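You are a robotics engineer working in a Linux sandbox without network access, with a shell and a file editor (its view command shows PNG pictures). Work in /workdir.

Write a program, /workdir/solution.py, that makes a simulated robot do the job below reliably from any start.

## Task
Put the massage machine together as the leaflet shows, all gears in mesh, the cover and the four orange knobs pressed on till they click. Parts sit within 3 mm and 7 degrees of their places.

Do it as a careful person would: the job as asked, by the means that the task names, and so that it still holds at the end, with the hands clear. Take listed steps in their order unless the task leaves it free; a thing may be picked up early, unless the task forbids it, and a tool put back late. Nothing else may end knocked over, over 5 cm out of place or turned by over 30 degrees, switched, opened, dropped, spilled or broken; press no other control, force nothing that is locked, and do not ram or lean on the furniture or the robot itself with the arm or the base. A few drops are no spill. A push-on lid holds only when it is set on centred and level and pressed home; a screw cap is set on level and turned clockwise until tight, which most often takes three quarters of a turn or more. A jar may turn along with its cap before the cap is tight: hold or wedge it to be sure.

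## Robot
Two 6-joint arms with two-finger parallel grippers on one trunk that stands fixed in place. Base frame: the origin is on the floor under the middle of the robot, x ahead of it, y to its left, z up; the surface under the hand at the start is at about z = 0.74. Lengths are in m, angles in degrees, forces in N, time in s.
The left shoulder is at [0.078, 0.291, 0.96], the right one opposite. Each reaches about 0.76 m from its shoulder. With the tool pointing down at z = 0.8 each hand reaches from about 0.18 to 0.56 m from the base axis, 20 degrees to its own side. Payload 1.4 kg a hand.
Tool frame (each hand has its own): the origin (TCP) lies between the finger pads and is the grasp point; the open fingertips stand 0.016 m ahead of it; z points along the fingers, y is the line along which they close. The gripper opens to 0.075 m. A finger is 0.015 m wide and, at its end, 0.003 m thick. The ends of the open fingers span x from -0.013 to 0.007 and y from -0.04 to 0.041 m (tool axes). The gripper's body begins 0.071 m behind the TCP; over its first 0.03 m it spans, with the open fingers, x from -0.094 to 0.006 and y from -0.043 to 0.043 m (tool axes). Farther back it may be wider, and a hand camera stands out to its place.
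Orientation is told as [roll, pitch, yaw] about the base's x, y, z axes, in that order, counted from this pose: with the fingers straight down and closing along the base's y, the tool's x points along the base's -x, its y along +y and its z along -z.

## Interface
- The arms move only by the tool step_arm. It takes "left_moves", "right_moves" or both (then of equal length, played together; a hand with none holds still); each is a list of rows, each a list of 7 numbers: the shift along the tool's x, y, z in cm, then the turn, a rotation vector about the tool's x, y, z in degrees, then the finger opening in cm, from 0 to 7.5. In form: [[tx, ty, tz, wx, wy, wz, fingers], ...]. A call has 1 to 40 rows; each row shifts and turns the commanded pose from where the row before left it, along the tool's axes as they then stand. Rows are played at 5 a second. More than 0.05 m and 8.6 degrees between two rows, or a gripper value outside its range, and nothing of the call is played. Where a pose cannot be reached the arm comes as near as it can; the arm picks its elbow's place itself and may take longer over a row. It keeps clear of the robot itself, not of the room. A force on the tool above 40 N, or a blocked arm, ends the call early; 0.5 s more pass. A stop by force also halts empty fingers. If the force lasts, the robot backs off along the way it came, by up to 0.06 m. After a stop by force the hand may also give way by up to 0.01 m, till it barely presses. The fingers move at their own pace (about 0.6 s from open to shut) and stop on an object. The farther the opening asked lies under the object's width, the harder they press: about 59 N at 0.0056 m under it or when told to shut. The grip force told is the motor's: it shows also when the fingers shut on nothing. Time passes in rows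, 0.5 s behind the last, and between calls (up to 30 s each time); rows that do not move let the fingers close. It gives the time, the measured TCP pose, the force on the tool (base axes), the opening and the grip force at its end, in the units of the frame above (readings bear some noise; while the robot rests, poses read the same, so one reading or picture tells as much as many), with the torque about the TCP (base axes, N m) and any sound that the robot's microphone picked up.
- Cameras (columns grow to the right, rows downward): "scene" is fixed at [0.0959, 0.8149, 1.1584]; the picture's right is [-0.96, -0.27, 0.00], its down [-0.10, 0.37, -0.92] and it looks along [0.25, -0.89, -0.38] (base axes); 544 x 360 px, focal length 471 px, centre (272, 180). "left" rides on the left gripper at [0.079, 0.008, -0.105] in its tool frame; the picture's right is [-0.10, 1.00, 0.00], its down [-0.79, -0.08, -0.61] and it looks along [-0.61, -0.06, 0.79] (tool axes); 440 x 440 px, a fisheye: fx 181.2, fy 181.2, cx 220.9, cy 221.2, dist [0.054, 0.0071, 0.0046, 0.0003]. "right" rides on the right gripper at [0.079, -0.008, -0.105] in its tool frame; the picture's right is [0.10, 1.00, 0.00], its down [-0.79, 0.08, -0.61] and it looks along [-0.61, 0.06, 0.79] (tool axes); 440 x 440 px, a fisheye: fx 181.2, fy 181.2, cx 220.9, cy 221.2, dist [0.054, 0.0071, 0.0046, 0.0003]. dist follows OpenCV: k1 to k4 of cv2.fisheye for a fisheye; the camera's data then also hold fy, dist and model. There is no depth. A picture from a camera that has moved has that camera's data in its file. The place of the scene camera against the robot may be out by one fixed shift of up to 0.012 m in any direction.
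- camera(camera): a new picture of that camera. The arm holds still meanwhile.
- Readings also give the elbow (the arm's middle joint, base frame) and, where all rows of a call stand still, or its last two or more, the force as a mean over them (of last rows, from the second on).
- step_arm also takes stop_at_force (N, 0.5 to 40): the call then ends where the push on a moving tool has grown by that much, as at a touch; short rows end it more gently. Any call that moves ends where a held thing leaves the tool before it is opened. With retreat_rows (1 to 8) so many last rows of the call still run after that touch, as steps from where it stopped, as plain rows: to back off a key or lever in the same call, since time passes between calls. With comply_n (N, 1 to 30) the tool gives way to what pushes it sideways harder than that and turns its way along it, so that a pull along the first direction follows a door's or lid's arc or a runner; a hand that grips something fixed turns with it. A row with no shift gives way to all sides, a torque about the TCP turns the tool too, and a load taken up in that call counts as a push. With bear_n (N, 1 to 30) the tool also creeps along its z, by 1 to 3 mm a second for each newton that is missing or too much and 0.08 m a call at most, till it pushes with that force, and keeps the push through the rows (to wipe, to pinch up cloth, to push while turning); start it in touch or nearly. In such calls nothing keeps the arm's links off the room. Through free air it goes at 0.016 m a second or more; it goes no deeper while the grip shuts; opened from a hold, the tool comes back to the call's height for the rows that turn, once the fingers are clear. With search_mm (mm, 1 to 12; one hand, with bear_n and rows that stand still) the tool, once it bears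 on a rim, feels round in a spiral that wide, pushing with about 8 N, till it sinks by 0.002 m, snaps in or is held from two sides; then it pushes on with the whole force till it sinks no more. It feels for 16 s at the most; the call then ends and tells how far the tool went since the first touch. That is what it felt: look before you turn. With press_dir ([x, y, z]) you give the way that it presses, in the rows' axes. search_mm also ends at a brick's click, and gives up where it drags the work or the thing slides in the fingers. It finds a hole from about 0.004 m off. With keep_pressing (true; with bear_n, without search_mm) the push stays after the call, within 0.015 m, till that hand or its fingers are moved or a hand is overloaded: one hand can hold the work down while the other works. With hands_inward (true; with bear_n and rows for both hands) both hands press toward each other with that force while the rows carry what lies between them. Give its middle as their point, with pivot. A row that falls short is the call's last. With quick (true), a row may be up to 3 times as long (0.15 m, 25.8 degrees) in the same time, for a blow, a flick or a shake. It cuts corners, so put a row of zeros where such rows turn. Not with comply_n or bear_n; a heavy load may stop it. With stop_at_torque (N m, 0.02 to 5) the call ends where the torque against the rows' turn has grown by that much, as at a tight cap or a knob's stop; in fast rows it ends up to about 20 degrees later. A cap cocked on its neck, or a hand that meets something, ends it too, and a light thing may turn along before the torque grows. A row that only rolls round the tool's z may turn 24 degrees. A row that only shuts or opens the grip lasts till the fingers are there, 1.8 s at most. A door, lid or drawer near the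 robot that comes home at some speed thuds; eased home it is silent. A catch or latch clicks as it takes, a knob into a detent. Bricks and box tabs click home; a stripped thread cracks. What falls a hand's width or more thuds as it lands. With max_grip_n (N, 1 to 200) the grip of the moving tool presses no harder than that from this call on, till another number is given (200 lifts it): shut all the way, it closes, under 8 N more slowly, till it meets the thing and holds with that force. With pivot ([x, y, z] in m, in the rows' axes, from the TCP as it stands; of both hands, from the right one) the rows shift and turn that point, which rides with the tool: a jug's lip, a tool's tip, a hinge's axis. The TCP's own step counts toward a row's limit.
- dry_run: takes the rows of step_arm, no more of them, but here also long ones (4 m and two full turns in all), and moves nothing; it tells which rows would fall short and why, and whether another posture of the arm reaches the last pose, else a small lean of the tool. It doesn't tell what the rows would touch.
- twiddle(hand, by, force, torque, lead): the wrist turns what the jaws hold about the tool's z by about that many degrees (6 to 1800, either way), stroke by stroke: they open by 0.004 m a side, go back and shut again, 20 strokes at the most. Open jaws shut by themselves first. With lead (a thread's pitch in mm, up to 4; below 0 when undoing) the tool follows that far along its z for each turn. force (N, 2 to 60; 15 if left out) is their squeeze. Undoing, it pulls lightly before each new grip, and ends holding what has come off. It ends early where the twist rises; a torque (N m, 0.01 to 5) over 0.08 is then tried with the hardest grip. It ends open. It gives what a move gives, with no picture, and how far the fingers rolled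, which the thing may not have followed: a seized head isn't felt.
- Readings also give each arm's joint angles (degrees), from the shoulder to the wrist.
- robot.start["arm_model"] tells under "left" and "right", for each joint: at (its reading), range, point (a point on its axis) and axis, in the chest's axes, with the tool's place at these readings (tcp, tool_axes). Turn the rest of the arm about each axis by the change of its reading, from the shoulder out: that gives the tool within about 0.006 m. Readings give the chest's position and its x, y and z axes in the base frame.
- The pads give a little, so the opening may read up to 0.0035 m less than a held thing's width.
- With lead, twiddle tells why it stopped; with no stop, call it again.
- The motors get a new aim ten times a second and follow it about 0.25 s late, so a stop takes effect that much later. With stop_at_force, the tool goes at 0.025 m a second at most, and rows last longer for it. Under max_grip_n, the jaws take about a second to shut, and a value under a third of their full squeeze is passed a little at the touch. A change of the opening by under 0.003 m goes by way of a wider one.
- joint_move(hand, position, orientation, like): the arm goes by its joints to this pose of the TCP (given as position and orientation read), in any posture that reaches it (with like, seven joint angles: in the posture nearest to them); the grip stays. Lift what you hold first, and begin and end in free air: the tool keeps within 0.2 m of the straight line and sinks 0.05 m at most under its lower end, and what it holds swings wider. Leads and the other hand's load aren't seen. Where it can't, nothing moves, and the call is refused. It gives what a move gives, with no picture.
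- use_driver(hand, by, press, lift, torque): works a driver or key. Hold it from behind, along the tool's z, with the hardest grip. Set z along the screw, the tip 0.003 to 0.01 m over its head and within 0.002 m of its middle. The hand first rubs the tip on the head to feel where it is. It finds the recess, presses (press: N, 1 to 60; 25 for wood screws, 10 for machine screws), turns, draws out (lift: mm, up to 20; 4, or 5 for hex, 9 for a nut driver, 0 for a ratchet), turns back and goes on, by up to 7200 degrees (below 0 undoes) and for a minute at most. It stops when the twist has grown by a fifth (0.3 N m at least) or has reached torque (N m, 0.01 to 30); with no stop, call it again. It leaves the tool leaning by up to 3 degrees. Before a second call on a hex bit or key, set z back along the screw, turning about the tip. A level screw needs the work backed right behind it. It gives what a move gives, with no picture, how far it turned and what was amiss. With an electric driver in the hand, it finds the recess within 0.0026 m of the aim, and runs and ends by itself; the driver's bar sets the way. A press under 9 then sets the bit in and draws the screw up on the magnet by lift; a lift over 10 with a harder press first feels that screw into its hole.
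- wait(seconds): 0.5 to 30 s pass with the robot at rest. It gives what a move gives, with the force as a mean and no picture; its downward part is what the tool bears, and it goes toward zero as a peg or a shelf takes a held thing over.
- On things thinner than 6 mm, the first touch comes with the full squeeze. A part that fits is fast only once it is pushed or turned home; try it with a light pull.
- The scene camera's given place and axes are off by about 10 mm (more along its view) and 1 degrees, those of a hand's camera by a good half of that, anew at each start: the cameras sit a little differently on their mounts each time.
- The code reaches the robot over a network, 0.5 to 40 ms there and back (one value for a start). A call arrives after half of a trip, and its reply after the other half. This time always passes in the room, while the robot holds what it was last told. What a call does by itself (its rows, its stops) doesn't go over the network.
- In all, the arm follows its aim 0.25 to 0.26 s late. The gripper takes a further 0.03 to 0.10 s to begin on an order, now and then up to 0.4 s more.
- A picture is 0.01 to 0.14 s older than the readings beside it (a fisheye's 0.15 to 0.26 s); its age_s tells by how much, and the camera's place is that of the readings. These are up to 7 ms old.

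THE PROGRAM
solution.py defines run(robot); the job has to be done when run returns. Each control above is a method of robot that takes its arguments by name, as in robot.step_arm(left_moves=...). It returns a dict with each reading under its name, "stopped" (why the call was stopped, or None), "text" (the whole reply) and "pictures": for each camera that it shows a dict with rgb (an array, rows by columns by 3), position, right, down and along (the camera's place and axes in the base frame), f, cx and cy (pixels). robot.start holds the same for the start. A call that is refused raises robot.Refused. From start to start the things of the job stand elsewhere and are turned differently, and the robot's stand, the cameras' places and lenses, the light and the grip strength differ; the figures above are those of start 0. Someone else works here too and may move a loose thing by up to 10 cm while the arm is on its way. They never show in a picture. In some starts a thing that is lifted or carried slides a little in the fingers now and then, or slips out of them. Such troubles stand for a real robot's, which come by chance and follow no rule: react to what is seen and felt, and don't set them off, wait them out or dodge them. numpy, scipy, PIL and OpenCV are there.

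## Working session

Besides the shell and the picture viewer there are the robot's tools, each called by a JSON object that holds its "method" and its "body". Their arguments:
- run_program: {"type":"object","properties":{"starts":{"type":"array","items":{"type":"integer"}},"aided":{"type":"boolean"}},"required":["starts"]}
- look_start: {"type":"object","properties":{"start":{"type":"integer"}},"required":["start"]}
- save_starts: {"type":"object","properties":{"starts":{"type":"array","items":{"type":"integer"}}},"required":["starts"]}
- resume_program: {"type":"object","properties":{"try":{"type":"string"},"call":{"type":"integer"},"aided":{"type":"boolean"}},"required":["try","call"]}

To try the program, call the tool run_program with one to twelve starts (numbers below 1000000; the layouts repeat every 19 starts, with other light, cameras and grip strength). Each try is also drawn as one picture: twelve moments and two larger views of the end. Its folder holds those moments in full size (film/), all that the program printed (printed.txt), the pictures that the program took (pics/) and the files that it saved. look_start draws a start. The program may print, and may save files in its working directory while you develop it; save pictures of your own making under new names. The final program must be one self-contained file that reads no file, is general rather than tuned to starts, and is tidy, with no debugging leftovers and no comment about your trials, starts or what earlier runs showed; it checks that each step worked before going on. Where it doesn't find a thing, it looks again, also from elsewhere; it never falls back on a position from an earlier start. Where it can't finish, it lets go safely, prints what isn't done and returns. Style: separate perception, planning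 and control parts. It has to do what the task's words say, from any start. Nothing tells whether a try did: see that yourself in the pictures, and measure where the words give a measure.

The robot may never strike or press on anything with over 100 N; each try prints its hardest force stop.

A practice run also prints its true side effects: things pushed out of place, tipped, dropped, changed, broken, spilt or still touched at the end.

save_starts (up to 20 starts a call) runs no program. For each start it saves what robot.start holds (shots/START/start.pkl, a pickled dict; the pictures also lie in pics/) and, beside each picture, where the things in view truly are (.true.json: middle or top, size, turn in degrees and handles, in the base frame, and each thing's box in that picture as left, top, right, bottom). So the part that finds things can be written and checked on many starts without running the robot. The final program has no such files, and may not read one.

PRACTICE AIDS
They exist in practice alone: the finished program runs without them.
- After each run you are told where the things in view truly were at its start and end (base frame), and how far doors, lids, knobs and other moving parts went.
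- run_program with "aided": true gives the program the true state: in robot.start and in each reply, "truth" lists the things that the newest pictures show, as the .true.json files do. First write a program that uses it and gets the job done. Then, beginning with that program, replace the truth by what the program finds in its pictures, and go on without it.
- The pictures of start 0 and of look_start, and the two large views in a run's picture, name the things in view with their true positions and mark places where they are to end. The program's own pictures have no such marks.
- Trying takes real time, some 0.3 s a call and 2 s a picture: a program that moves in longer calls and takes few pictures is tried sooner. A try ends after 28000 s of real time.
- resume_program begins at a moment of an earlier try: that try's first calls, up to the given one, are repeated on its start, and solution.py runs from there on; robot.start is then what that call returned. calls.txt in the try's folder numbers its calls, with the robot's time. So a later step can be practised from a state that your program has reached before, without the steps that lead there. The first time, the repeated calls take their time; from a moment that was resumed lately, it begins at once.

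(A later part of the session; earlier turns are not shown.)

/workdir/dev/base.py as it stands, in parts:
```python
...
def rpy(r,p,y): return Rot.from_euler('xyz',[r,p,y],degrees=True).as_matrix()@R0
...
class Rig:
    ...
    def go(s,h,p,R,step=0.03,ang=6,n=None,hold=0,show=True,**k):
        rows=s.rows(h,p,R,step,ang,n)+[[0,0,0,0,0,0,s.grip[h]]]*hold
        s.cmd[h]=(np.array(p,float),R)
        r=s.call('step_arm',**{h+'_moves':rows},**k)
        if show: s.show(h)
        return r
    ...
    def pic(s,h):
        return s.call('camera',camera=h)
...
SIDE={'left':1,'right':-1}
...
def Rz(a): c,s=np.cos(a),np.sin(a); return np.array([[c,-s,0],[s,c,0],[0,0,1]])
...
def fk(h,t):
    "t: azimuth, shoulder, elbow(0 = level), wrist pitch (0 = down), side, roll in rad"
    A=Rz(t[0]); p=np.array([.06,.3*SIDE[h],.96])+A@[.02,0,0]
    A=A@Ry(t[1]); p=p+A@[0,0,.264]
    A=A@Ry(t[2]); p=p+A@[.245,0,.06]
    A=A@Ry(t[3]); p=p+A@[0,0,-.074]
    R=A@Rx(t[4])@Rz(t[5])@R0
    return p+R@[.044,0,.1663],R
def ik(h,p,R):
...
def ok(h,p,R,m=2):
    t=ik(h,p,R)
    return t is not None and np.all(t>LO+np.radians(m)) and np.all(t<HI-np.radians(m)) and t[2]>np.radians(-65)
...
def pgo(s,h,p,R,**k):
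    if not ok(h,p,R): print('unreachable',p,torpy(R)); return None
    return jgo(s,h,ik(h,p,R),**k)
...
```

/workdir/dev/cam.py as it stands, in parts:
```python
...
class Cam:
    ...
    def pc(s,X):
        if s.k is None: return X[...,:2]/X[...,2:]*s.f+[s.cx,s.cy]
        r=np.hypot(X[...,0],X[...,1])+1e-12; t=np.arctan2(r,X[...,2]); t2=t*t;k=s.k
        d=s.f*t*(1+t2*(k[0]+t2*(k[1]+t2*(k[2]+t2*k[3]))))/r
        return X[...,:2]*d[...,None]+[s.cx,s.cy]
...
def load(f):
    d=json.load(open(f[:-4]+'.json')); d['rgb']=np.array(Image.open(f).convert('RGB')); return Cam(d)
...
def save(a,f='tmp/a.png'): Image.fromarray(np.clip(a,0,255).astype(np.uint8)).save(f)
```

View /workdir/tmp/a.png

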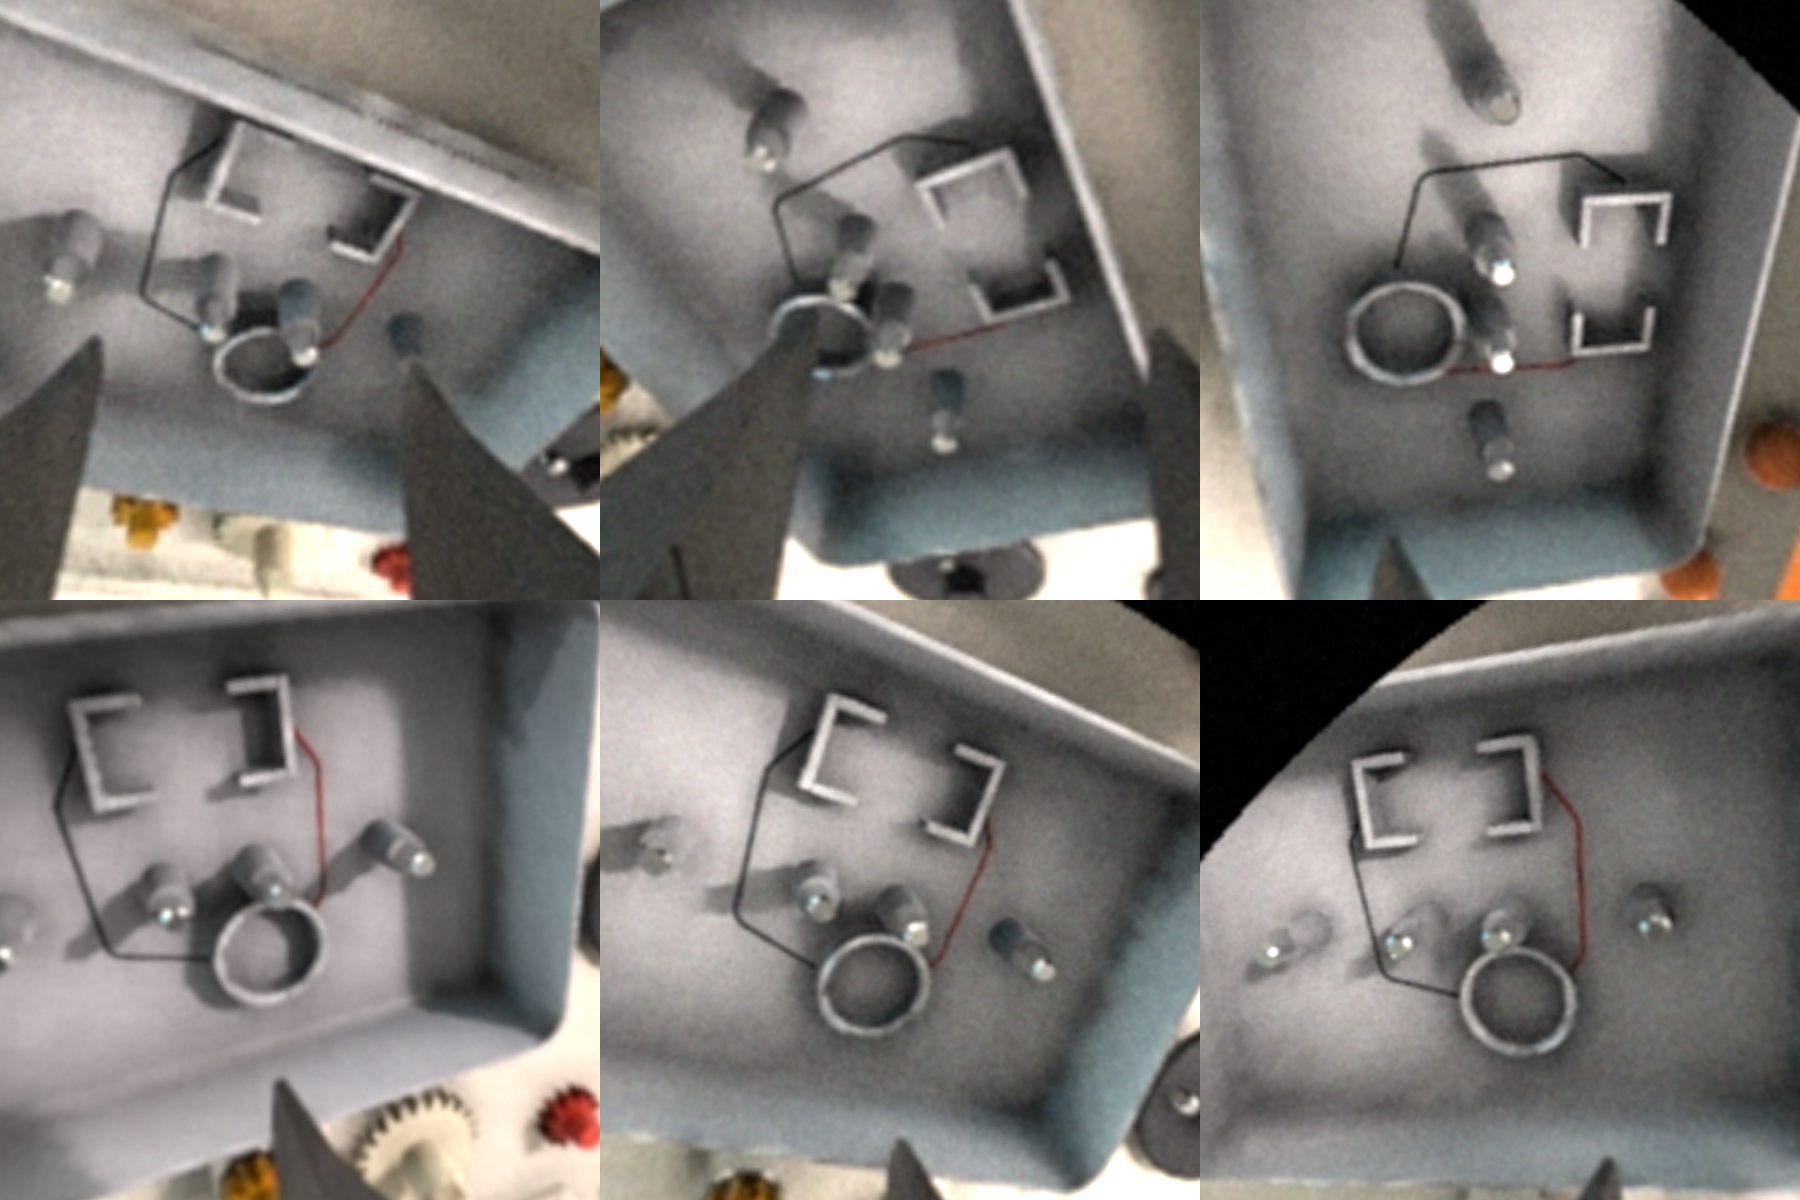

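```bash
cd /workdir; cat > dev/trk.py <<'E'
import numpy as np, cv2
from scipy.spatial.transform import Rotation as Rot
from cam import *
from base import *
def T(R=np.eye(3),p=(0,0,0)):
    M=np.eye(4);M[:3,:3]=R;M[:3,3]=p;return M
def inv(M): return T(M[:3,:3].T,-M[:3,:3].T@M[:3,3])
def ap(M,X): return np.asarray(X)@M[:3,:3].T+M[:3,3]
def ex(d): return T(Rot.from_rotvec(d[3:]).as_matrix(),d[:3])
def lg(M): return np.r_[M[:3,3],Rot.from_matrix(M[:3,:3]).as_rotvec()]
STEP,RIDGE,VALLEY=0,1,2
def seg(a,b,n):
    a,b=np.array(a,float),np.array(b,float);u=(np.arange(n)+.5)/n
    return a+u[:,None]*(b-a),np.tile((b-a)/np.linalg.norm(b-a),(n,1))
def arc(c,r,z,n,a0=0,a1=360):
    a=np.radians(a0+(a1-a0)*(np.arange(n)+.5)/n)
    return np.c_[c[0]+r*np.cos(a),c[1]+r*np.sin(a),np.full(n,z)],np.c_[-np.sin(a),np.cos(a),np.zeros(n)]
def cat(L): return np.vstack([l[0] for l in L]),np.vstack([l[1] for l in L])
def rrect(a,b,r,z,n=(40,26,5)):
    return cat([seg((a,-b+r,z),(a,b-r,z),n[1]),arc((a-r,b-r),r,z,n[2],0,90),seg((a-r,b,z),(r-a,b,z),n[0]),arc((r-a,b-r),r,z,n[2],90,180),
      seg((-a,b-r,z),(-a,r-b,z),n[1]),arc((r-a,r-b),r,z,n[2],180,270),seg((r-a,-b,z),(a-r,-b,z),n[0]),arc((a-r,r-b),r,z,n[2],270,360)])
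class Img:
    def __init__(s,c,mask=None):
        s.c=c;s.f=c.rgb.astype(np.float32);s.g=cv2.GaussianBlur(s.f,(0,0),.5)
        yy,xx=np.mgrid[:440,:440];s.ok=np.hypot(xx-219.5,yy-219.5)<215
        if mask is not None: s.ok&=~mask
def cands(im,uv,nrm,kind,S,K=3):
    st=.5;s=np.arange(-S-2.5,S+2.51,st);tan=nrm[:,::-1]*[1,-1]
    P=0
    for t in (-1.2,0,1.2):
        q=(uv[:,None]+s[None,:,None]*nrm[:,None]+t*tan[:,None]).astype(np.float32)
        P=P+cv2.remap(im.g,q[...,0],q[...,1],cv2.INTER_CUBIC,borderMode=cv2.BORDER_REPLICATE)/3
    Y=P.mean(-1);m=Y[:,5:-5]+25
    d=P[:,6:-4]-P[:,4:-6]
    step=np.sqrt((d**2).mean(-1))
    l,r=Y[:,5:-5]-Y[:,1:-9],Y[:,5:-5]-Y[:,9:-1]
    rid=(l+r)/2*.6
    r=np.where(kind[:,None]==STEP,step,np.where(kind[:,None]==RIDGE,rid,-rid))
    s=s[5:-5]
    pk=np.zeros_like(r);mid=r[:,1:-1]
    pk[:,1:-1]=np.where((mid>r[:,:-2])&(mid>=r[:,2:])&(mid>0),mid/m[:,1:-1],0)
    q=np.clip(np.rint(uv[:,None]+s[None,:,None]*nrm[:,None]).astype(int),0,439)
    pk*=im.ok[q[...,1],q[...,0]]
    j=np.argsort(-pk,1)[:,:K];i=np.arange(len(uv))[:,None];w=pk[i,j];j=np.clip(j,1,len(s)-2)
    a,b,c=r[i,j-1],r[i,j],r[i,j+1]
    off=s[j]+st*np.clip(.5*(a-c)/np.minimum(a-2*b+c,-1e-6),-.5,.5)
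    w=np.clip((w-.012)/.06,0,1)
    return off,w
def track(im,M,model,prior=None,sched=((8,4),(5,2),(3,1),(2,.6)),its=4):
    "M: object(mm)->camera(mm)"
    c=im.c;M0=M.copy()
    Lp=np.diag(1/np.array(prior if prior is not None else [30,30,30,.2,.2,.2])**2)
    for S,sig in sched:
        X,Tn,kind=model(inv(M)[:3,3])[:3]
        Y=ap(M,X);uv=c.pc(Y);t=c.pc(ap(M,X+.1*Tn))-uv;ln=np.linalg.norm(t,axis=1)
        n=t[:,::-1]*[1,-1]/ln[:,None]
        q=np.clip(np.rint(uv).astype(int),0,439);vis=im.ok[q[:,1],q[:,0]]
        X,uv,n,kind=X[vis],uv[vis],n[vis],kind[vis]
        if len(X)<10: return M,0,None
        off,w=cands(im,uv,n,kind,S,3 if S<6 else 5)
        for _ in range(its):
            u0=c.pc(ap(M,X));e=off-((u0-uv)*n).sum(1)[:,None]
            J=np.stack([((c.pc(ap(M@ex(d),X))-u0)*n).sum(1) for d in np.diag([1e-2]*3+[1e-4]*3)],1)/([1e-2]*3+[1e-4]*3)
            p=w*np.exp(-.5*(e/sig)**2);W=p.sum(1)+1e-9;eb=(p*e).sum(1)/W;W=W/(W+.3)
            A=(J.T*W)@J/sig**2/4
            d=np.linalg.solve(A+Lp,(J.T*W)@eb/sig**2/4-Lp@lg(inv(M0)@M));M=M@ex(d)
    return M,p.max(1).sum()/len(X),dict(X=X,uv=uv,n=n,eb=eb,W=W,kind=kind,A=A,vis=vis,J=J)
def draw(c,M,X,sc=2,col=(0,255,0),img=None):
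    if img is None: img=cv2.resize(np.clip(c.rgb*1.3,0,255).astype(np.uint8),None,fx=sc,fy=sc,interpolation=cv2.INTER_CUBIC)
    for u in (c.pc(ap(M,X))+.5)*sc-.5:
        if np.all(np.abs(u)<5000): cv2.circle(img,tuple(np.rint(u*16).astype(int)),8,col,-1,cv2.LINE_AA,4)
    return img
def inside(X,eye,a=107,b=72,z=50):
    t=(z-X[:,2])/(eye[2]-X[:,2]);Q=X+t[:,None]*(eye-X)
    return (np.abs(Q[:,0])<a-2)&(np.abs(Q[:,1])<b-2)
E
cat > tmp/h1.py <<'E'
import sys;sys.path.insert(0,'dev')
from trk import *
L=pickle.load(open('runs/005_start3/log.pkl','rb'))
def cam(i): return Cam(list(L[i][2]['pictures'].values())[0])
I=[i for i in range(1,len(L)) if L[i][0]=='camera']
I=[i for i in I if i<47 or 108<i<153]
H=T(Rz(np.radians(-88)),[312,49,740])
def model(eye):
    A=rrect(110,75,15,50);B=arc((-15,27.5),18,16,24)
    v=inside(B[0],eye);B=(B[0][v],B[1][v])
    X,Tn=cat([A,B]);return X,Tn,np.r_[np.zeros(len(A[0])),np.ones(len(B[0]))]
def gmask(c):
    g=cv2.GaussianBlur(c.rgb.astype(np.float32).mean(2),(0,0),1);return g
masks={}
for h in SIDE:
    S=np.array([cam(i).rgb.astype(np.float32).mean(2) for i in I if h in L[i][2]['pictures']])
    m=(np.percentile(S,85,axis=0)<75);m[:180]=0
    masks[h]=cv2.dilate(m.astype(np.uint8),np.ones((7,7)))>0
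res={};out=[]
for i in I:
    c=cam(i);h=list(L[i][2]['pictures'])[0];im=Img(c,masks[h])
    M0=inv(T(c.R,c.p*1e3))@H
    best=(0,)
    rng=np.random.default_rng(0)
    prev=[r[2] for r in res.values() if r[3]==h and r[1]>.5]
    for k in range(25 if len(prev)<3 else 8):
        D=ex(np.r_[0,0,0,rng.normal(size=3)*(.05 if len(prev)<3 else .02)])
        if len(prev)>=3: D=D@ex(np.median(prev,0))
        M,sc,inf=track(im,D@M0,model,sched=((14,7),(8,4),(5,2),(3,1)))
        if sc>best[0]: best=(sc,M)
    M=best[1];res[i]=(M,best[0],lg(M@inv(M0)),h)
    print(i,h,round(best[0],2),np.round(res[i][2]*[1,1,1,57.3,57.3,57.3],1))
    out.append(draw(c,M,model(inv(M)[:3,3])[0],1))
pickle.dump((res,masks),open('tmp/h1.pkl','wb'))
save(np.vstack([np.hstack(out[i:i+4]) for i in (0,30)]))
E
time python3 tmp/h1.py
```

```text
3 left 0.51 [16.8  2.4 -7.6  2.  -6.8 -7.6]
5 left 0.86 [-13.2  -3.6  12.3  -6.2   3.5  -0.6]
7 left 0.44 [ 12.8 -14.3  -6.1  -2.6  -3.8  -5.6]
9 left 0.49 [31.5 28.4 21.1 10.2 -8.3 -6.5]
11 left 0.55 [  1.9 -37.4  -4.7  -6.1  -3.3  -4.8]
13 left 0.83 [-17.3  -5.2   7.3  -5.2   0.6  -2.2]
15 left 0.52 [-39.    8.7   3.5  -0.9   1.5   0.4]
17 left 0.82 [-14.5   4.1  12.5  -5.1   1.9  -1.2]
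19 left 0.86 [-16.7  -2.7   9.2  -7.5   3.2   0.2]
21 left 0.39 [-54.   13.7  20.3   1.7   5.4   2.4]
23 left 0.42 [30.  -6.6  7.1 -3.2 -4.9 -6.2]
25 left 0.41 [17.3 17.2 15.9  3.4 -1.5 -5.1]
27 left 0.27 [-44.3  -1.8  -0.3  -3.8   3.3   6.6]
29 left 0.26 [-10.2  23.2   4.3   1.3  -0.7   3.8]
31 left 0.47 [-10.1 -19.3  24.   -2.8  -1.1  -2.8]
33 left 0.74 [-18.5  -3.7  12.3  -6.3   1.5  -1.8]
35 left 0.34 [-50.5  -3.8   5.7  -3.    7.4   2.9]
37 left 0.73 [-23.4  22.9  19.7   0.6   4.6   0.6]
39 left 0.86 [-14.5  -6.5   9.5  -6.9   0.6  -2.1]
41 left 0.38 [-25.1  -1.1  13.4  -5.3   2.7  -3.6]
43 left 0.43 [-11.7 -15.8  26.6  -2.9  -1.5  -2.6]
45 left 0.9 [-18.1 -11.2   9.7  -7.3   2.1  -1.7]
110 right 0.88 [-17.9  -2.    6.6   2.    2.1   0.9]
112 right 0.84 [-17.2  -3.   10.1   1.5   1.3  -0.8]
114 right 0.8 [-3.5  2.2 10.8  2.  -1.4 -2.1]
116 right 0.73 [-6.6  2.1  9.   1.2 -0.7 -1.8]
118 right 0.78 [-17.    3.1   8.9   3.1   1.   -0.2]
120 right 0.85 [-10.1  -8.3   6.4   0.9   1.5  -0.3]
122 right 0.79 [-14.6  -8.7   2.4   0.9   2.   -0.6]
124 right 0.87 [-14.4   5.2  11.6   2.9   0.1  -0.7]
126 right 0.82 [-2.4  0.3  7.6  0.4 -1.9 -1.9]
128 right 0.86 [-7.4 11.1 16.6  3.3 -1.  -2.4]
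130 right 0.72 [ 3.3 -5.4 -0.9  0.8 -0.8 -2.3]
132 right 0.63 [-19.   -1.3   8.8   1.9   4.2   1.6]
134 right 0.75 [-10.2   9.5  13.3   3.6  -1.   -0.9]
136 right 0.81 [ 3.5  6.3 14.8  0.6 -3.2 -4. ]
138 right 0.87 [-18.    2.7  11.5   2.4   1.3  -0.8]
140 right 0.84 [-4.3 10.3 13.9  2.2 -2.2 -2.5]
142 right 0.81 [-11.6   8.1  13.4   3.7  -0.   -1.1]
144 right 0.81 [-4.3 -1.7  3.2  1.3  1.  -0.9]
146 right 0.82 [-13.5  -3.1   9.5   2.1   2.5   1.2]
148 right 0.81 [-17.9   0.2  10.    2.8   2.   -0.4]
150 right 0.83 [-10.    8.9  15.1   3.   -0.8  -1.8]
152 right 0.85 [-17.6   9.2  15.5   4.2   1.   -1.5]
real	0m8.090s
user	0m7.641s
sys	0m0.332s
```

View /workdir/tmp/a.png

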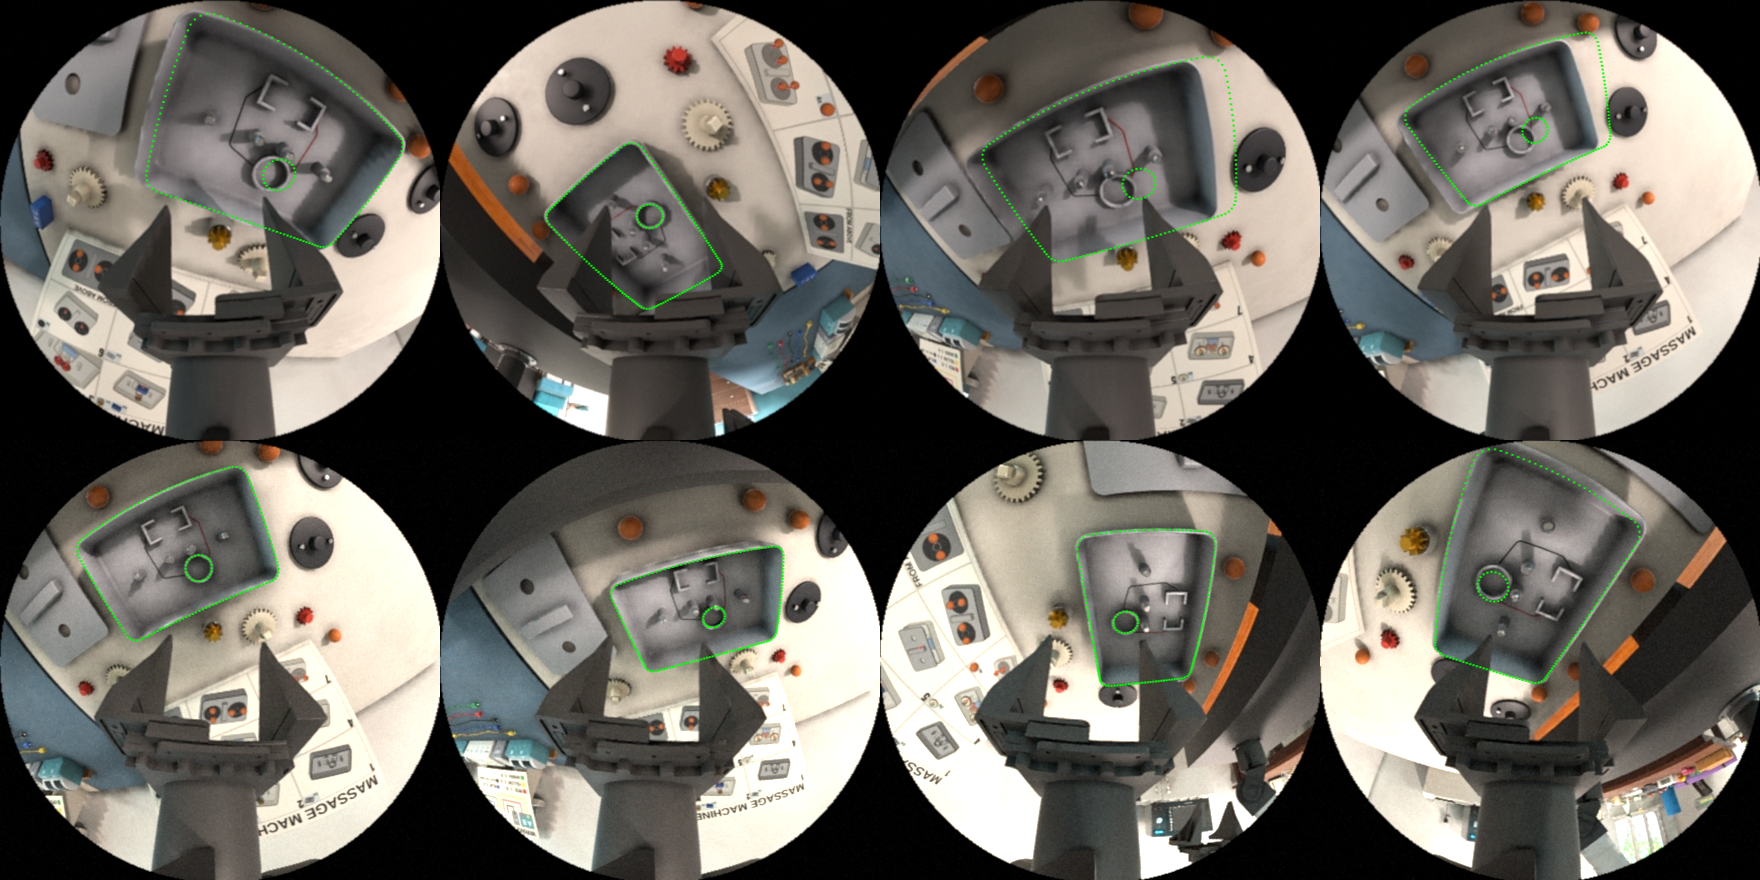

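```bash
cd /workdir; cat > tmp/h2.py <<'E'
import sys;sys.path.insert(0,'dev')
from trk import *
L=pickle.load(open('runs/005_start3/log.pkl','rb'))
def cam(i): return Cam(list(L[i][2]['pictures'].values())[0])
res,masks=pickle.load(open('tmp/h1.pkl','rb'))
G=[i for i in res if res[i][1]>.8]
def plane(z,x0=-80,x1=80,y0=-75,y1=60,sc=5):
    X,Y=np.meshgrid(np.arange(x0,x1,1/sc),np.arange(y1,y0,-1/sc));P=np.stack([X,Y,X*0+z],-1);S=0;W=1e-6
    for i in G:
        c=cam(i);M=res[i][0];uv=c.pc(ap(M,P)).astype(np.float32)
        ok_=cv2.remap(Img(c,masks[res[i][3]]).ok.astype(np.float32),uv[...,0],uv[...,1],cv2.INTER_LINEAR)
        ok_*=inside(P.reshape(-1,3),inv(M)[:3,3]).reshape(X.shape)
        S=S+cv2.remap(c.rgb.astype(np.float32),uv[...,0],uv[...,1],cv2.INTER_CUBIC)*ok_[...,None];W=W+ok_[...,None]
    im=np.clip(S/W*1.6,0,255).astype(np.uint8)
    for x in range(x0,x1,10):
        for y in range(-70,y1,10): cv2.circle(im,(int((x-x0)*sc),int((y1-y)*sc)),2 if x==0 or y==0 else 1,(0,255,0),-1)
    cv2.putText(im,str(z),(5,20),0,.7,(255,255,0))
    return im
save(np.vstack([np.hstack([plane(4),plane(13)]),np.hstack([plane(17),plane(34)])]))
E
time python3 tmp/h2.py
```

```text
real	0m6.028s
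user	0m5.716s
sys	0m0.807s
```

View /workdir/tmp/a.png

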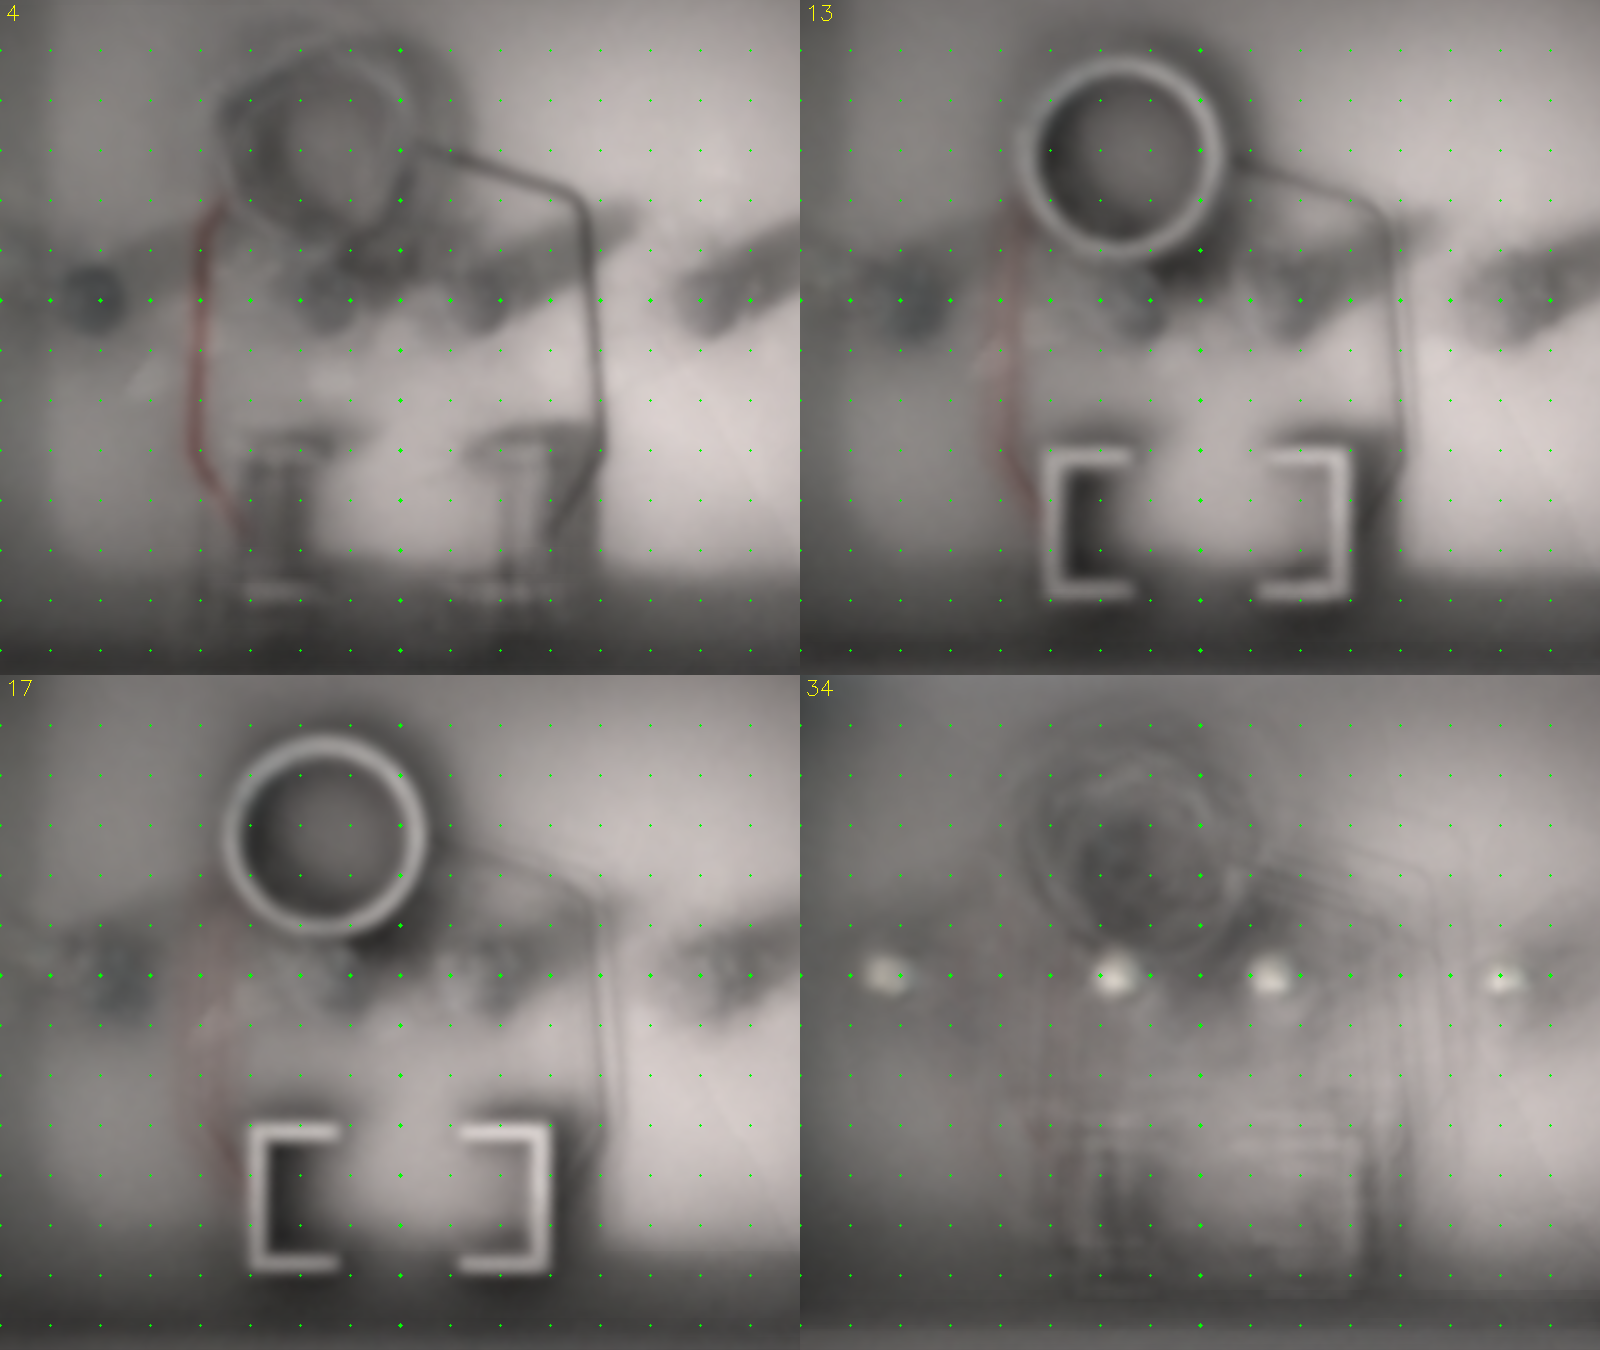

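```bash
cd /workdir; cat > tmp/h3.py <<'E'
import sys;sys.path.insert(0,'dev')
from trk import *
from scipy.optimize import least_squares
np.set_printoptions(precision=2,suppress=True,linewidth=200)
L=pickle.load(open('runs/005_start3/log.pkl','rb'))
def cam(i): return Cam(list(L[i][2]['pictures'].values())[0])
res,masks=pickle.load(open('tmp/h1.pkl','rb'))
H=T(Rz(np.radians(-88)),[312,49,740])
P0=dict(a=110,b=75,rc=15,t=3,rx=-15,ry=27.5,rr=18.2,rz=16,bx=28.5,by0=-31.5,by1=-58.2,bz=15,wz=4.5,w1x=-41,w2x=-39,w3x=41,w4x=37,w4y=20,w5y=31,rcb=15)
def build(P):
    g=type('P',(),P);out=[]
    out.append((rrect(g.a,g.b,g.rc,50),STEP,'ro'))
    out.append((rrect(g.a-g.t,g.b-g.t,g.rc-g.t,50),STEP,'ri'))
    out.append((rrect(g.a,g.b,g.rcb,0,(20,13,3)),STEP,'bo'))
    out.append((arc((g.rx,g.ry),g.rr,g.rz,36),RIDGE,'ring'))
    for s in (1,-1):
        out.append((cat([seg((s*g.bx,g.by0-2,g.bz),(s*g.bx,g.by1+2,g.bz),10),seg((s*14,g.by0,g.bz),(s*26,g.by0,g.bz),6),seg((s*14,g.by1,g.bz),(s*26,g.by1,g.bz),6)]),RIDGE,'br'))
    out.append((cat([seg((g.w1x,-28,g.wz),(g.w2x,12,g.wz),12),seg((g.w3x,-28,g.wz),(g.w4x,18,g.wz),14),seg((g.w4x-2,g.w4y+.6,g.wz),(8,g.w5y-1.6,g.wz),10)]),VALLEY,'wire'))
    X,Tn=cat([o[0] for o in out]);kind=np.concatenate([np.full(len(o[0][0]),o[1]) for o in out]);nm=np.concatenate([[o[2]]*len(o[0][0]) for o in out])
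    return X,Tn,kind,nm
def mk(P):
    X,Tn,kind,nm=build(P)
    def model(eye):
        v=np.where(kind>0,inside(X,eye),True)
        N=np.c_[Tn[:,1],-Tn[:,0],0*Tn[:,0]];d=eye-X;d/=np.linalg.norm(d,axis=1)[:,None]
        v&=(nm!='bo')|((N*d).sum(1)>.1)
        return X[v],Tn[v],kind[v],np.where(v)[0]
    return model
def F(h,t): p,R=fk(h,t);return T(R,p*1e3)
def reads(i,h):
    c=cam(i);r=L[i-1][2];return T(c.R,c.p*1e3),T(rpy(*r[h+'_orientation']),np.array(r[h+'_position'])*1e3)
mount={}
for h in SIDE:
    Ms=np.array([lg(inv(b)@a) for a,b in [reads(i,h) for i in res if res[i][3]==h]]);mount[h]=ex(Ms.mean(0));print(h,Ms.mean(0),Ms.std(0)*[1,1,1,57,57,57])
def q(i,h): M=reads(i,h)[0]@inv(mount[h]);return ik(h,M[:3,3]/1e3,M[:3,:3])
def pred(x,i,h): return inv(F(h,q(i,h)+x[:6])@mount[h]@ex(x[6:12]))@H
W=np.array([1,1,1,200,200,200])
P=dict(P0)
if __name__=='__main__':
  for rnd in range(3):
    model=mk(P)
    for h in SIDE:
        G=[i for i in res if res[i][3]==h and res[i][1]>(.72 if rnd==0 else .55)]
        x=least_squares(lambda x:np.r_[np.concatenate([lg(res[i][0]@inv(pred(x,i,h)))*W for i in G]),x/([.05]*6+[5]*3+[.01]*3)],np.zeros(12),loss='soft_l1').x
        print(h,len(G),np.degrees(x[:6]),x[6:9],np.degrees(x[9:]))
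        for i in [i for i in res if res[i][3]==h]:
            c=cam(i);im=Img(c,masks[h]);best=(0,)
            rng=np.random.default_rng(0)
            for k in range(6):
                M,sc,inf=track(im,ex(np.r_[0,0,0,rng.normal(size=3)*.015*(k>0)])@pred(x,i,h),model)
                if sc>best[0]: best=(sc,M)
            res[i]=(best[1],best[0],None,h)
            if rnd==2: print(i,round(best[0],2),lg(best[1]@inv(pred(x,i,h)))*[1,1,1,57.3,57.3,57.3])
    # shape
    keys=[k for k in P if k not in('a','b')]
    for it in range(4):
        model=mk(P);X0=build(P)[0];dX=[(build({**P,k:P[k]+.01})[0]-X0)/.01 for k in keys];A=np.eye(len(keys))*.01;b=0
        for i in res:
            if res[i][1]<.55: continue
            c=cam(i);h=res[i][3];M,sc,f=track(Img(c,masks[h]),res[i][0],model,sched=((3,1),(2,.7)));res[i]=(M,sc,None,h)
            M,sc,f=track(Img(c,masks[h]),M,model,sched=((2,.7),))
            idx=model(inv(M)[:3,3])[3]
            if len(idx)!=len(f['vis']): continue
            idx=idx[f['vis']];u0=c.pc(ap(M,X0[idx]))
            Js=np.stack([((c.pc(ap(M,X0[idx]+.01*d[idx]))-u0)*f['n']).sum(1)/.01 for d in dX],1)
            w=np.sqrt(f['W'])[:,None];Q,_=np.linalg.qr(f['J']*w);Js=Js*w;Js-=Q@(Q.T@Js)
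            A+=Js.T@Js;b=b+Js.T@(f['eb']*w[:,0])
        d=np.linalg.solve(A,b)
        for k,v in zip(keys,d): P[k]+=v*1.3
    print({k:round(float(v),2) for k,v in P.items()})
  pickle.dump((res,masks,P),open('tmp/h3.pkl','wb'))
E
time python3 tmp/h3.py
```

```text
left [  78.94    8.2  -105.13   -0.5    -0.55    1.6 ] [0.6  0.39 0.16 0.04 0.04 0.03]
right [  78.7    -7.83 -105.23   -0.53   -0.48    1.42] [0.23 0.49 0.14 0.03 0.04 0.03]
left 8 [ 0.01  1.69 -1.74  2.97  4.33 -2.17] [ 9.07  2.52 -2.25] [ 1.19 -0.85 -0.66]
right 21 [ 1.78 -0.66  2.91 -4.61 -1.76 -2.58] [ -0.49   6.47 -17.33] [-0.08  0.59  0.66]
{'a': 110.0, 'b': 75.0, 'rc': 14.43, 't': 2.73, 'rx': -15.36, 'ry': 28.03, 'rr': 18.27, 'rz': 16.04, 'bx': 28.34, 'by0': -30.58, 'by1': -56.93, 'bz': 15.89, 'wz': 6.07, 'w1x': -40.32, 'w2x': -38.65, 'w3x': 40.11, 'w4x': 36.49, 'w4y': 20.17, 'w5y': 30.86, 'rcb': 15.31}
left 17 [ 0.23  4.89 -4.92  5.02  4.25 -2.11] [ 5.16  4.89 -6.97] [-0.22 -0.15 -0.16]
right 21 [ 1.47 -2.66  4.7  -5.24 -1.18 -2.18] [ 1.83  3.97 -8.55] [0.66 0.09 0.09]
{'a': 110.0, 'b': 75.0, 'rc': 14.76, 't': 2.57, 'rx': -15.08, 'ry': 28.14, 'rr': 18.17, 'rz': 16.69, 'bx': 28.2, 'by0': -30.11, 'by1': -56.27, 'bz': 17.07, 'wz': 6.83, 'w1x': -40.03, 'w2x': -38.3, 'w3x': 40.11, 'w4x': 36.52, 'w4y': 20.2, 'w5y': 30.95, 'rcb': 16.54}
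left 20 [ 0.17  4.53 -5.45  5.79  4.27 -2.08] [ 4.26  1.78 -2.45] [-0.04 -0.02 -0.05]
3 0.72 [ 0.21 -1.6   2.1   0.02 -0.03 -0.08]
5 0.77 [ 0.66  4.34 -2.08  0.32  0.14  0.28]
7 0.64 [ 2.65  0.96 -0.03  0.61 -0.65 -0.99]
9 0.67 [ 3.27 -5.29  1.33  0.7  -0.58 -0.3 ]
11 0.7 [-6.18 -1.15 -0.71 -0.18  0.89  0.74]
13 0.67 [ 1.76 -3.61 -2.71 -0.25 -0.34 -0.39]
15 0.65 [-2.55  0.06  0.93  0.84  0.05  0.16]
17 0.7 [-1.52  5.45 -1.2  -0.16 -0.07  0.27]
19 0.73 [-2.69  6.67  1.65  0.28  1.04  0.92]
21 0.65 [-1.77 -0.68  0.55  0.37  0.24 -0.16]
23 0.58 [-1.13  2.04 -1.48 -0.8  -0.04 -0.48]
25 0.63 [ 2.   -0.28 -1.18 -1.04  0.36 -0.42]
27 0.67 [ 5.71 -7.17 -0.33 -0.62 -0.17  0.03]
29 0.64 [-1.74  4.09 -1.7   0.75  0.12  0.23]
31 0.4 [-9.84  4.89 19.06  5.7   2.51  2.39]
33 0.54 [-0.1   7.78 -3.57  0.16  0.14  0.1 ]
35 0.67 [ 5.03  0.69  1.85 -0.1   0.18  0.14]
37 0.7 [-0.23  6.93  0.42  0.2  -0.2   0.19]
39 0.73 [-0.62  1.85 -1.37 -0.42  0.51  0.05]
41 0.71 [-0.   -8.19 -0.54  0.02  0.83  0.18]
43 0.67 [ 3.06 -7.65 -0.4  -0.26  0.35  0.02]
45 0.76 [-5.18 -7.66  1.25 -0.47 -0.21 -0.01]
right 21 [ 1.23 -2.34  4.34 -5.09 -0.92 -2.05] [ 2.73  5.   -9.13] [0.7  0.07 0.05]
110 0.75 [-2.51 -2.65 -4.41  0.32  0.38  0.39]
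112 0.74 [ 0.13  2.36  2.95 -0.05 -0.16  0.03]
114 0.63 [ 3.97 -1.03 -0.82  0.55  0.03  0.05]
116 0.72 [ 2.47 -1.74 -0.23 -0.16 -0.03  0.07]
118 0.7 [ 1.73  1.46 -1.55 -0.57  0.11 -0.08]
120 0.74 [-2.54 -5.7  -0.71  0.03  0.18  0.61]
122 0.76 [-1.66  3.69 -0.2   0.   -0.23 -0.32]
124 0.68 [-4.51 -3.48 -1.96 -0.36  0.19  0.65]
126 0.73 [ 5.41 -1.99 -0.58 -0.48 -0.2  -0.11]
128 0.69 [-3.71 -4.2   2.9  -0.24 -0.03 -0.15]
130 0.77 [-2.27  0.55 -0.28  0.03  0.21  0.01]
132 0.77 [-0.38 -0.14 -4.26  0.18  0.24 -0.11]
134 0.58 [ 5.   -0.17 -0.75 -1.18  0.04 -0.36]
136 0.7 [ 0.53  2.02  0.58 -0.02 -0.27 -0.24]
138 0.75 [-1.96 -1.46  0.29 -0.53 -0.12  0.04]
140 0.73 [ 0.86  0.59 -3.01  0.36  0.01 -0.16]
142 0.68 [-0.16  0.05 -0.06  0.03  0.01  0.18]
144 0.79 [-0.27 -1.63  0.47 -0.3   0.16  0.17]
146 0.76 [1.41 1.92 0.89 0.23 0.34 0.39]
148 0.71 [ 0.9   3.47  0.24 -0.48  0.01 -0.05]
150 0.69 [-3.74 -2.84  1.31 -0.12 -0.13  0.28]
152 0.71 [-0.12  1.67  2.46  0.22 -0.38 -0.34]
{'a': 110.0, 'b': 75.0, 'rc': 14.89, 't': 2.57, 'rx': -14.97, 'ry': 28.08, 'rr': 18.12, 'rz': 17.16, 'bx': 28.1, 'by0': -30.02, 'by1': -56.13, 'bz': 17.64, 'wz': 7.43, 'w1x': -39.84, 'w2x': -38.09, 'w3x': 40.04, 'w4x': 36.46, 'w4y': 20.13, 'w5y': 30.86, 'rcb': 18.3}
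real	0m30.561s
user	0m28.964s
sys	0m1.556s
```

```bash
cd /workdir; cat > tmp/h4.py <<'E'
import sys;sys.path.insert(0,'dev');sys.path.insert(0,'tmp')
from h3 import *
res,masks,P=pickle.load(open('tmp/h3.pkl','rb'))
out=[]
for i in (3,45):
    c=cam(i);M=res[i][0];X=mk(P)(inv(M)[:3,3])[0]
    im=draw(c,M,X,4);u=c.pc(ap(M,[0,0,30]))*4
    u=np.clip(u.astype(int),450,1760-450)
    out.append(im[u[1]-450:u[1]+450,u[0]-450:u[0]+450])
save(np.hstack(out))
E
python3 tmp/h4.py
```

```text
left [  78.94    8.2  -105.13   -0.5    -0.55    1.6 ] [0.6  0.39 0.16 0.04 0.04 0.03]
right [  78.7    -7.83 -105.23   -0.53   -0.48    1.42] [0.23 0.49 0.14 0.03 0.04 0.03]
```

View /workdir/tmp/a.png

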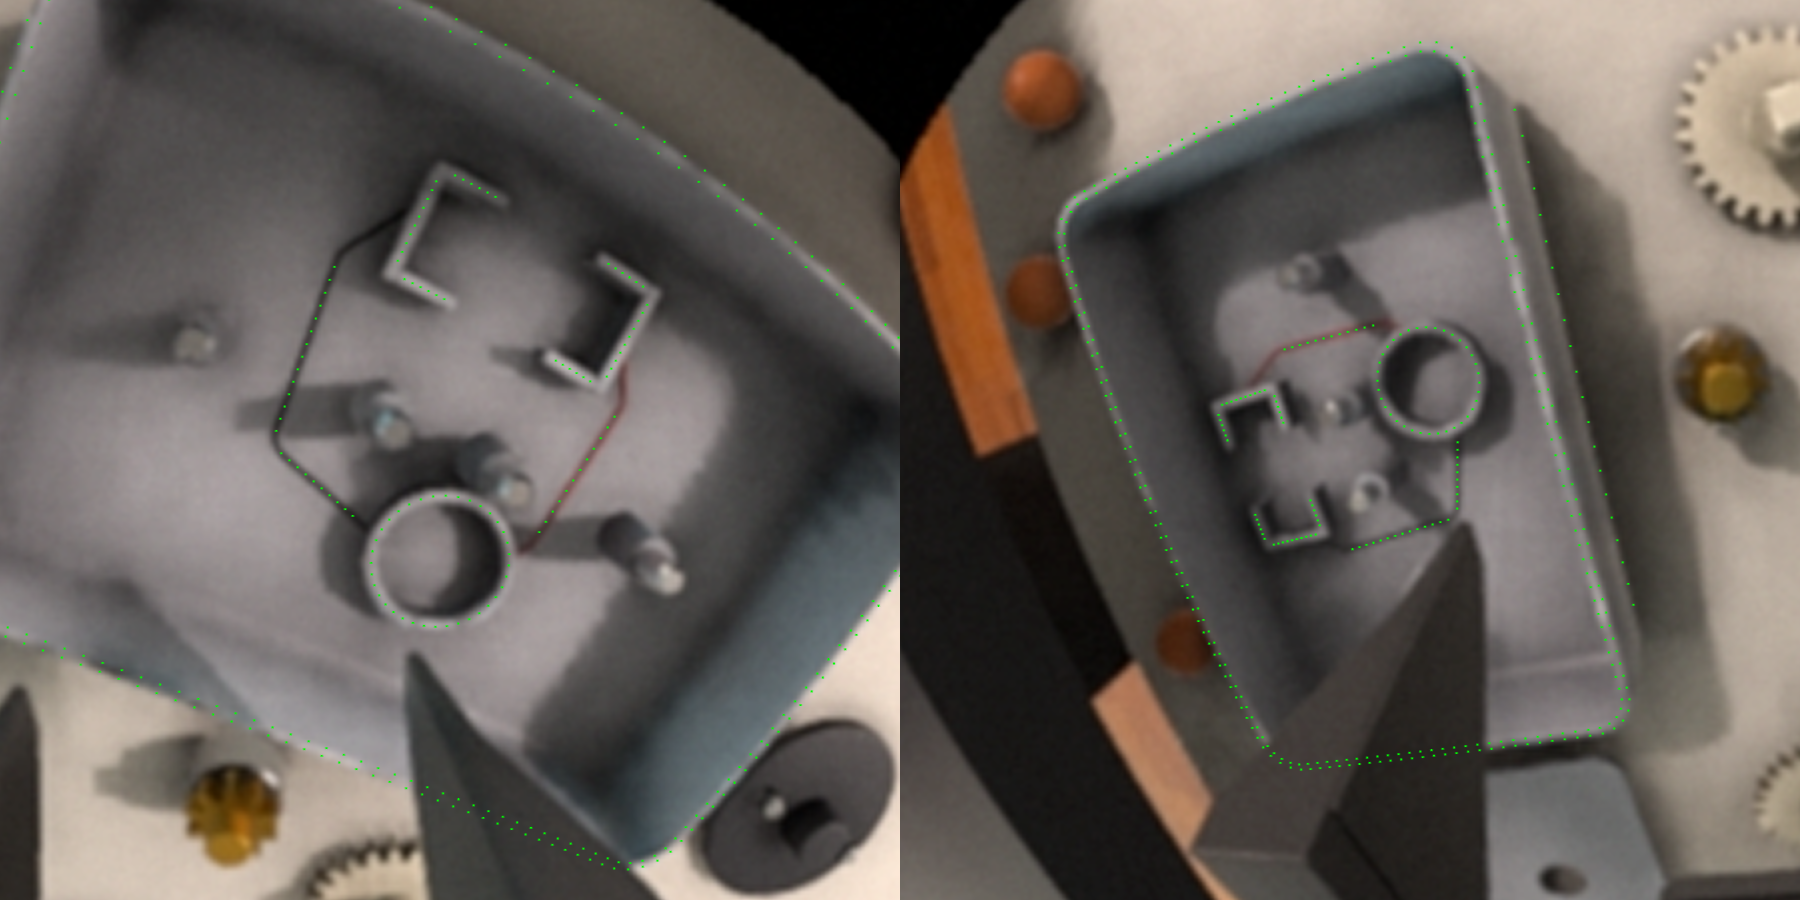

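```bash
cd /workdir; cat > dev/e4.py <<'E'
def run(robot):
    g=Rig(robot)
    try:
        g.pgo('right',[0.25,-0.40,0.95],rpy(0,0,0))
        h='left'
        g.pgo(h,[0.25,0.62,0.85],rpy(0,0,90))
        for w in (7.5,6,4.5,3,1.5,0):
            g.grip[h]=w; r=g.go(h,*g.cmd[h],hold=3); g.pic(h)
        g.grip[h]=7.5
        g.pgo(h,[0.3,0.3,0.95],rpy(0,0,0))
        g.pgo(h,[0.36,0.10,0.90],rpy(0,0,0))
        g.pgo('right',[0.36,-0.13,0.93],rpy(0,0,0))
        g.pic('right');g.pic('scene')
        for w,o in ((2,0),(2,-90),(5,-120),(5,-45),(0,0)):
            g.grip[h]=w
            g.pgo(h,[0.36,0.10,0.90],rpy(0,0,o),hold=2)
            g.pic('right');g.pic('scene')
    finally:
        g.save()
E
cat dev/base.py dev/e4.py > solution.py
```

```text
(no output)
```

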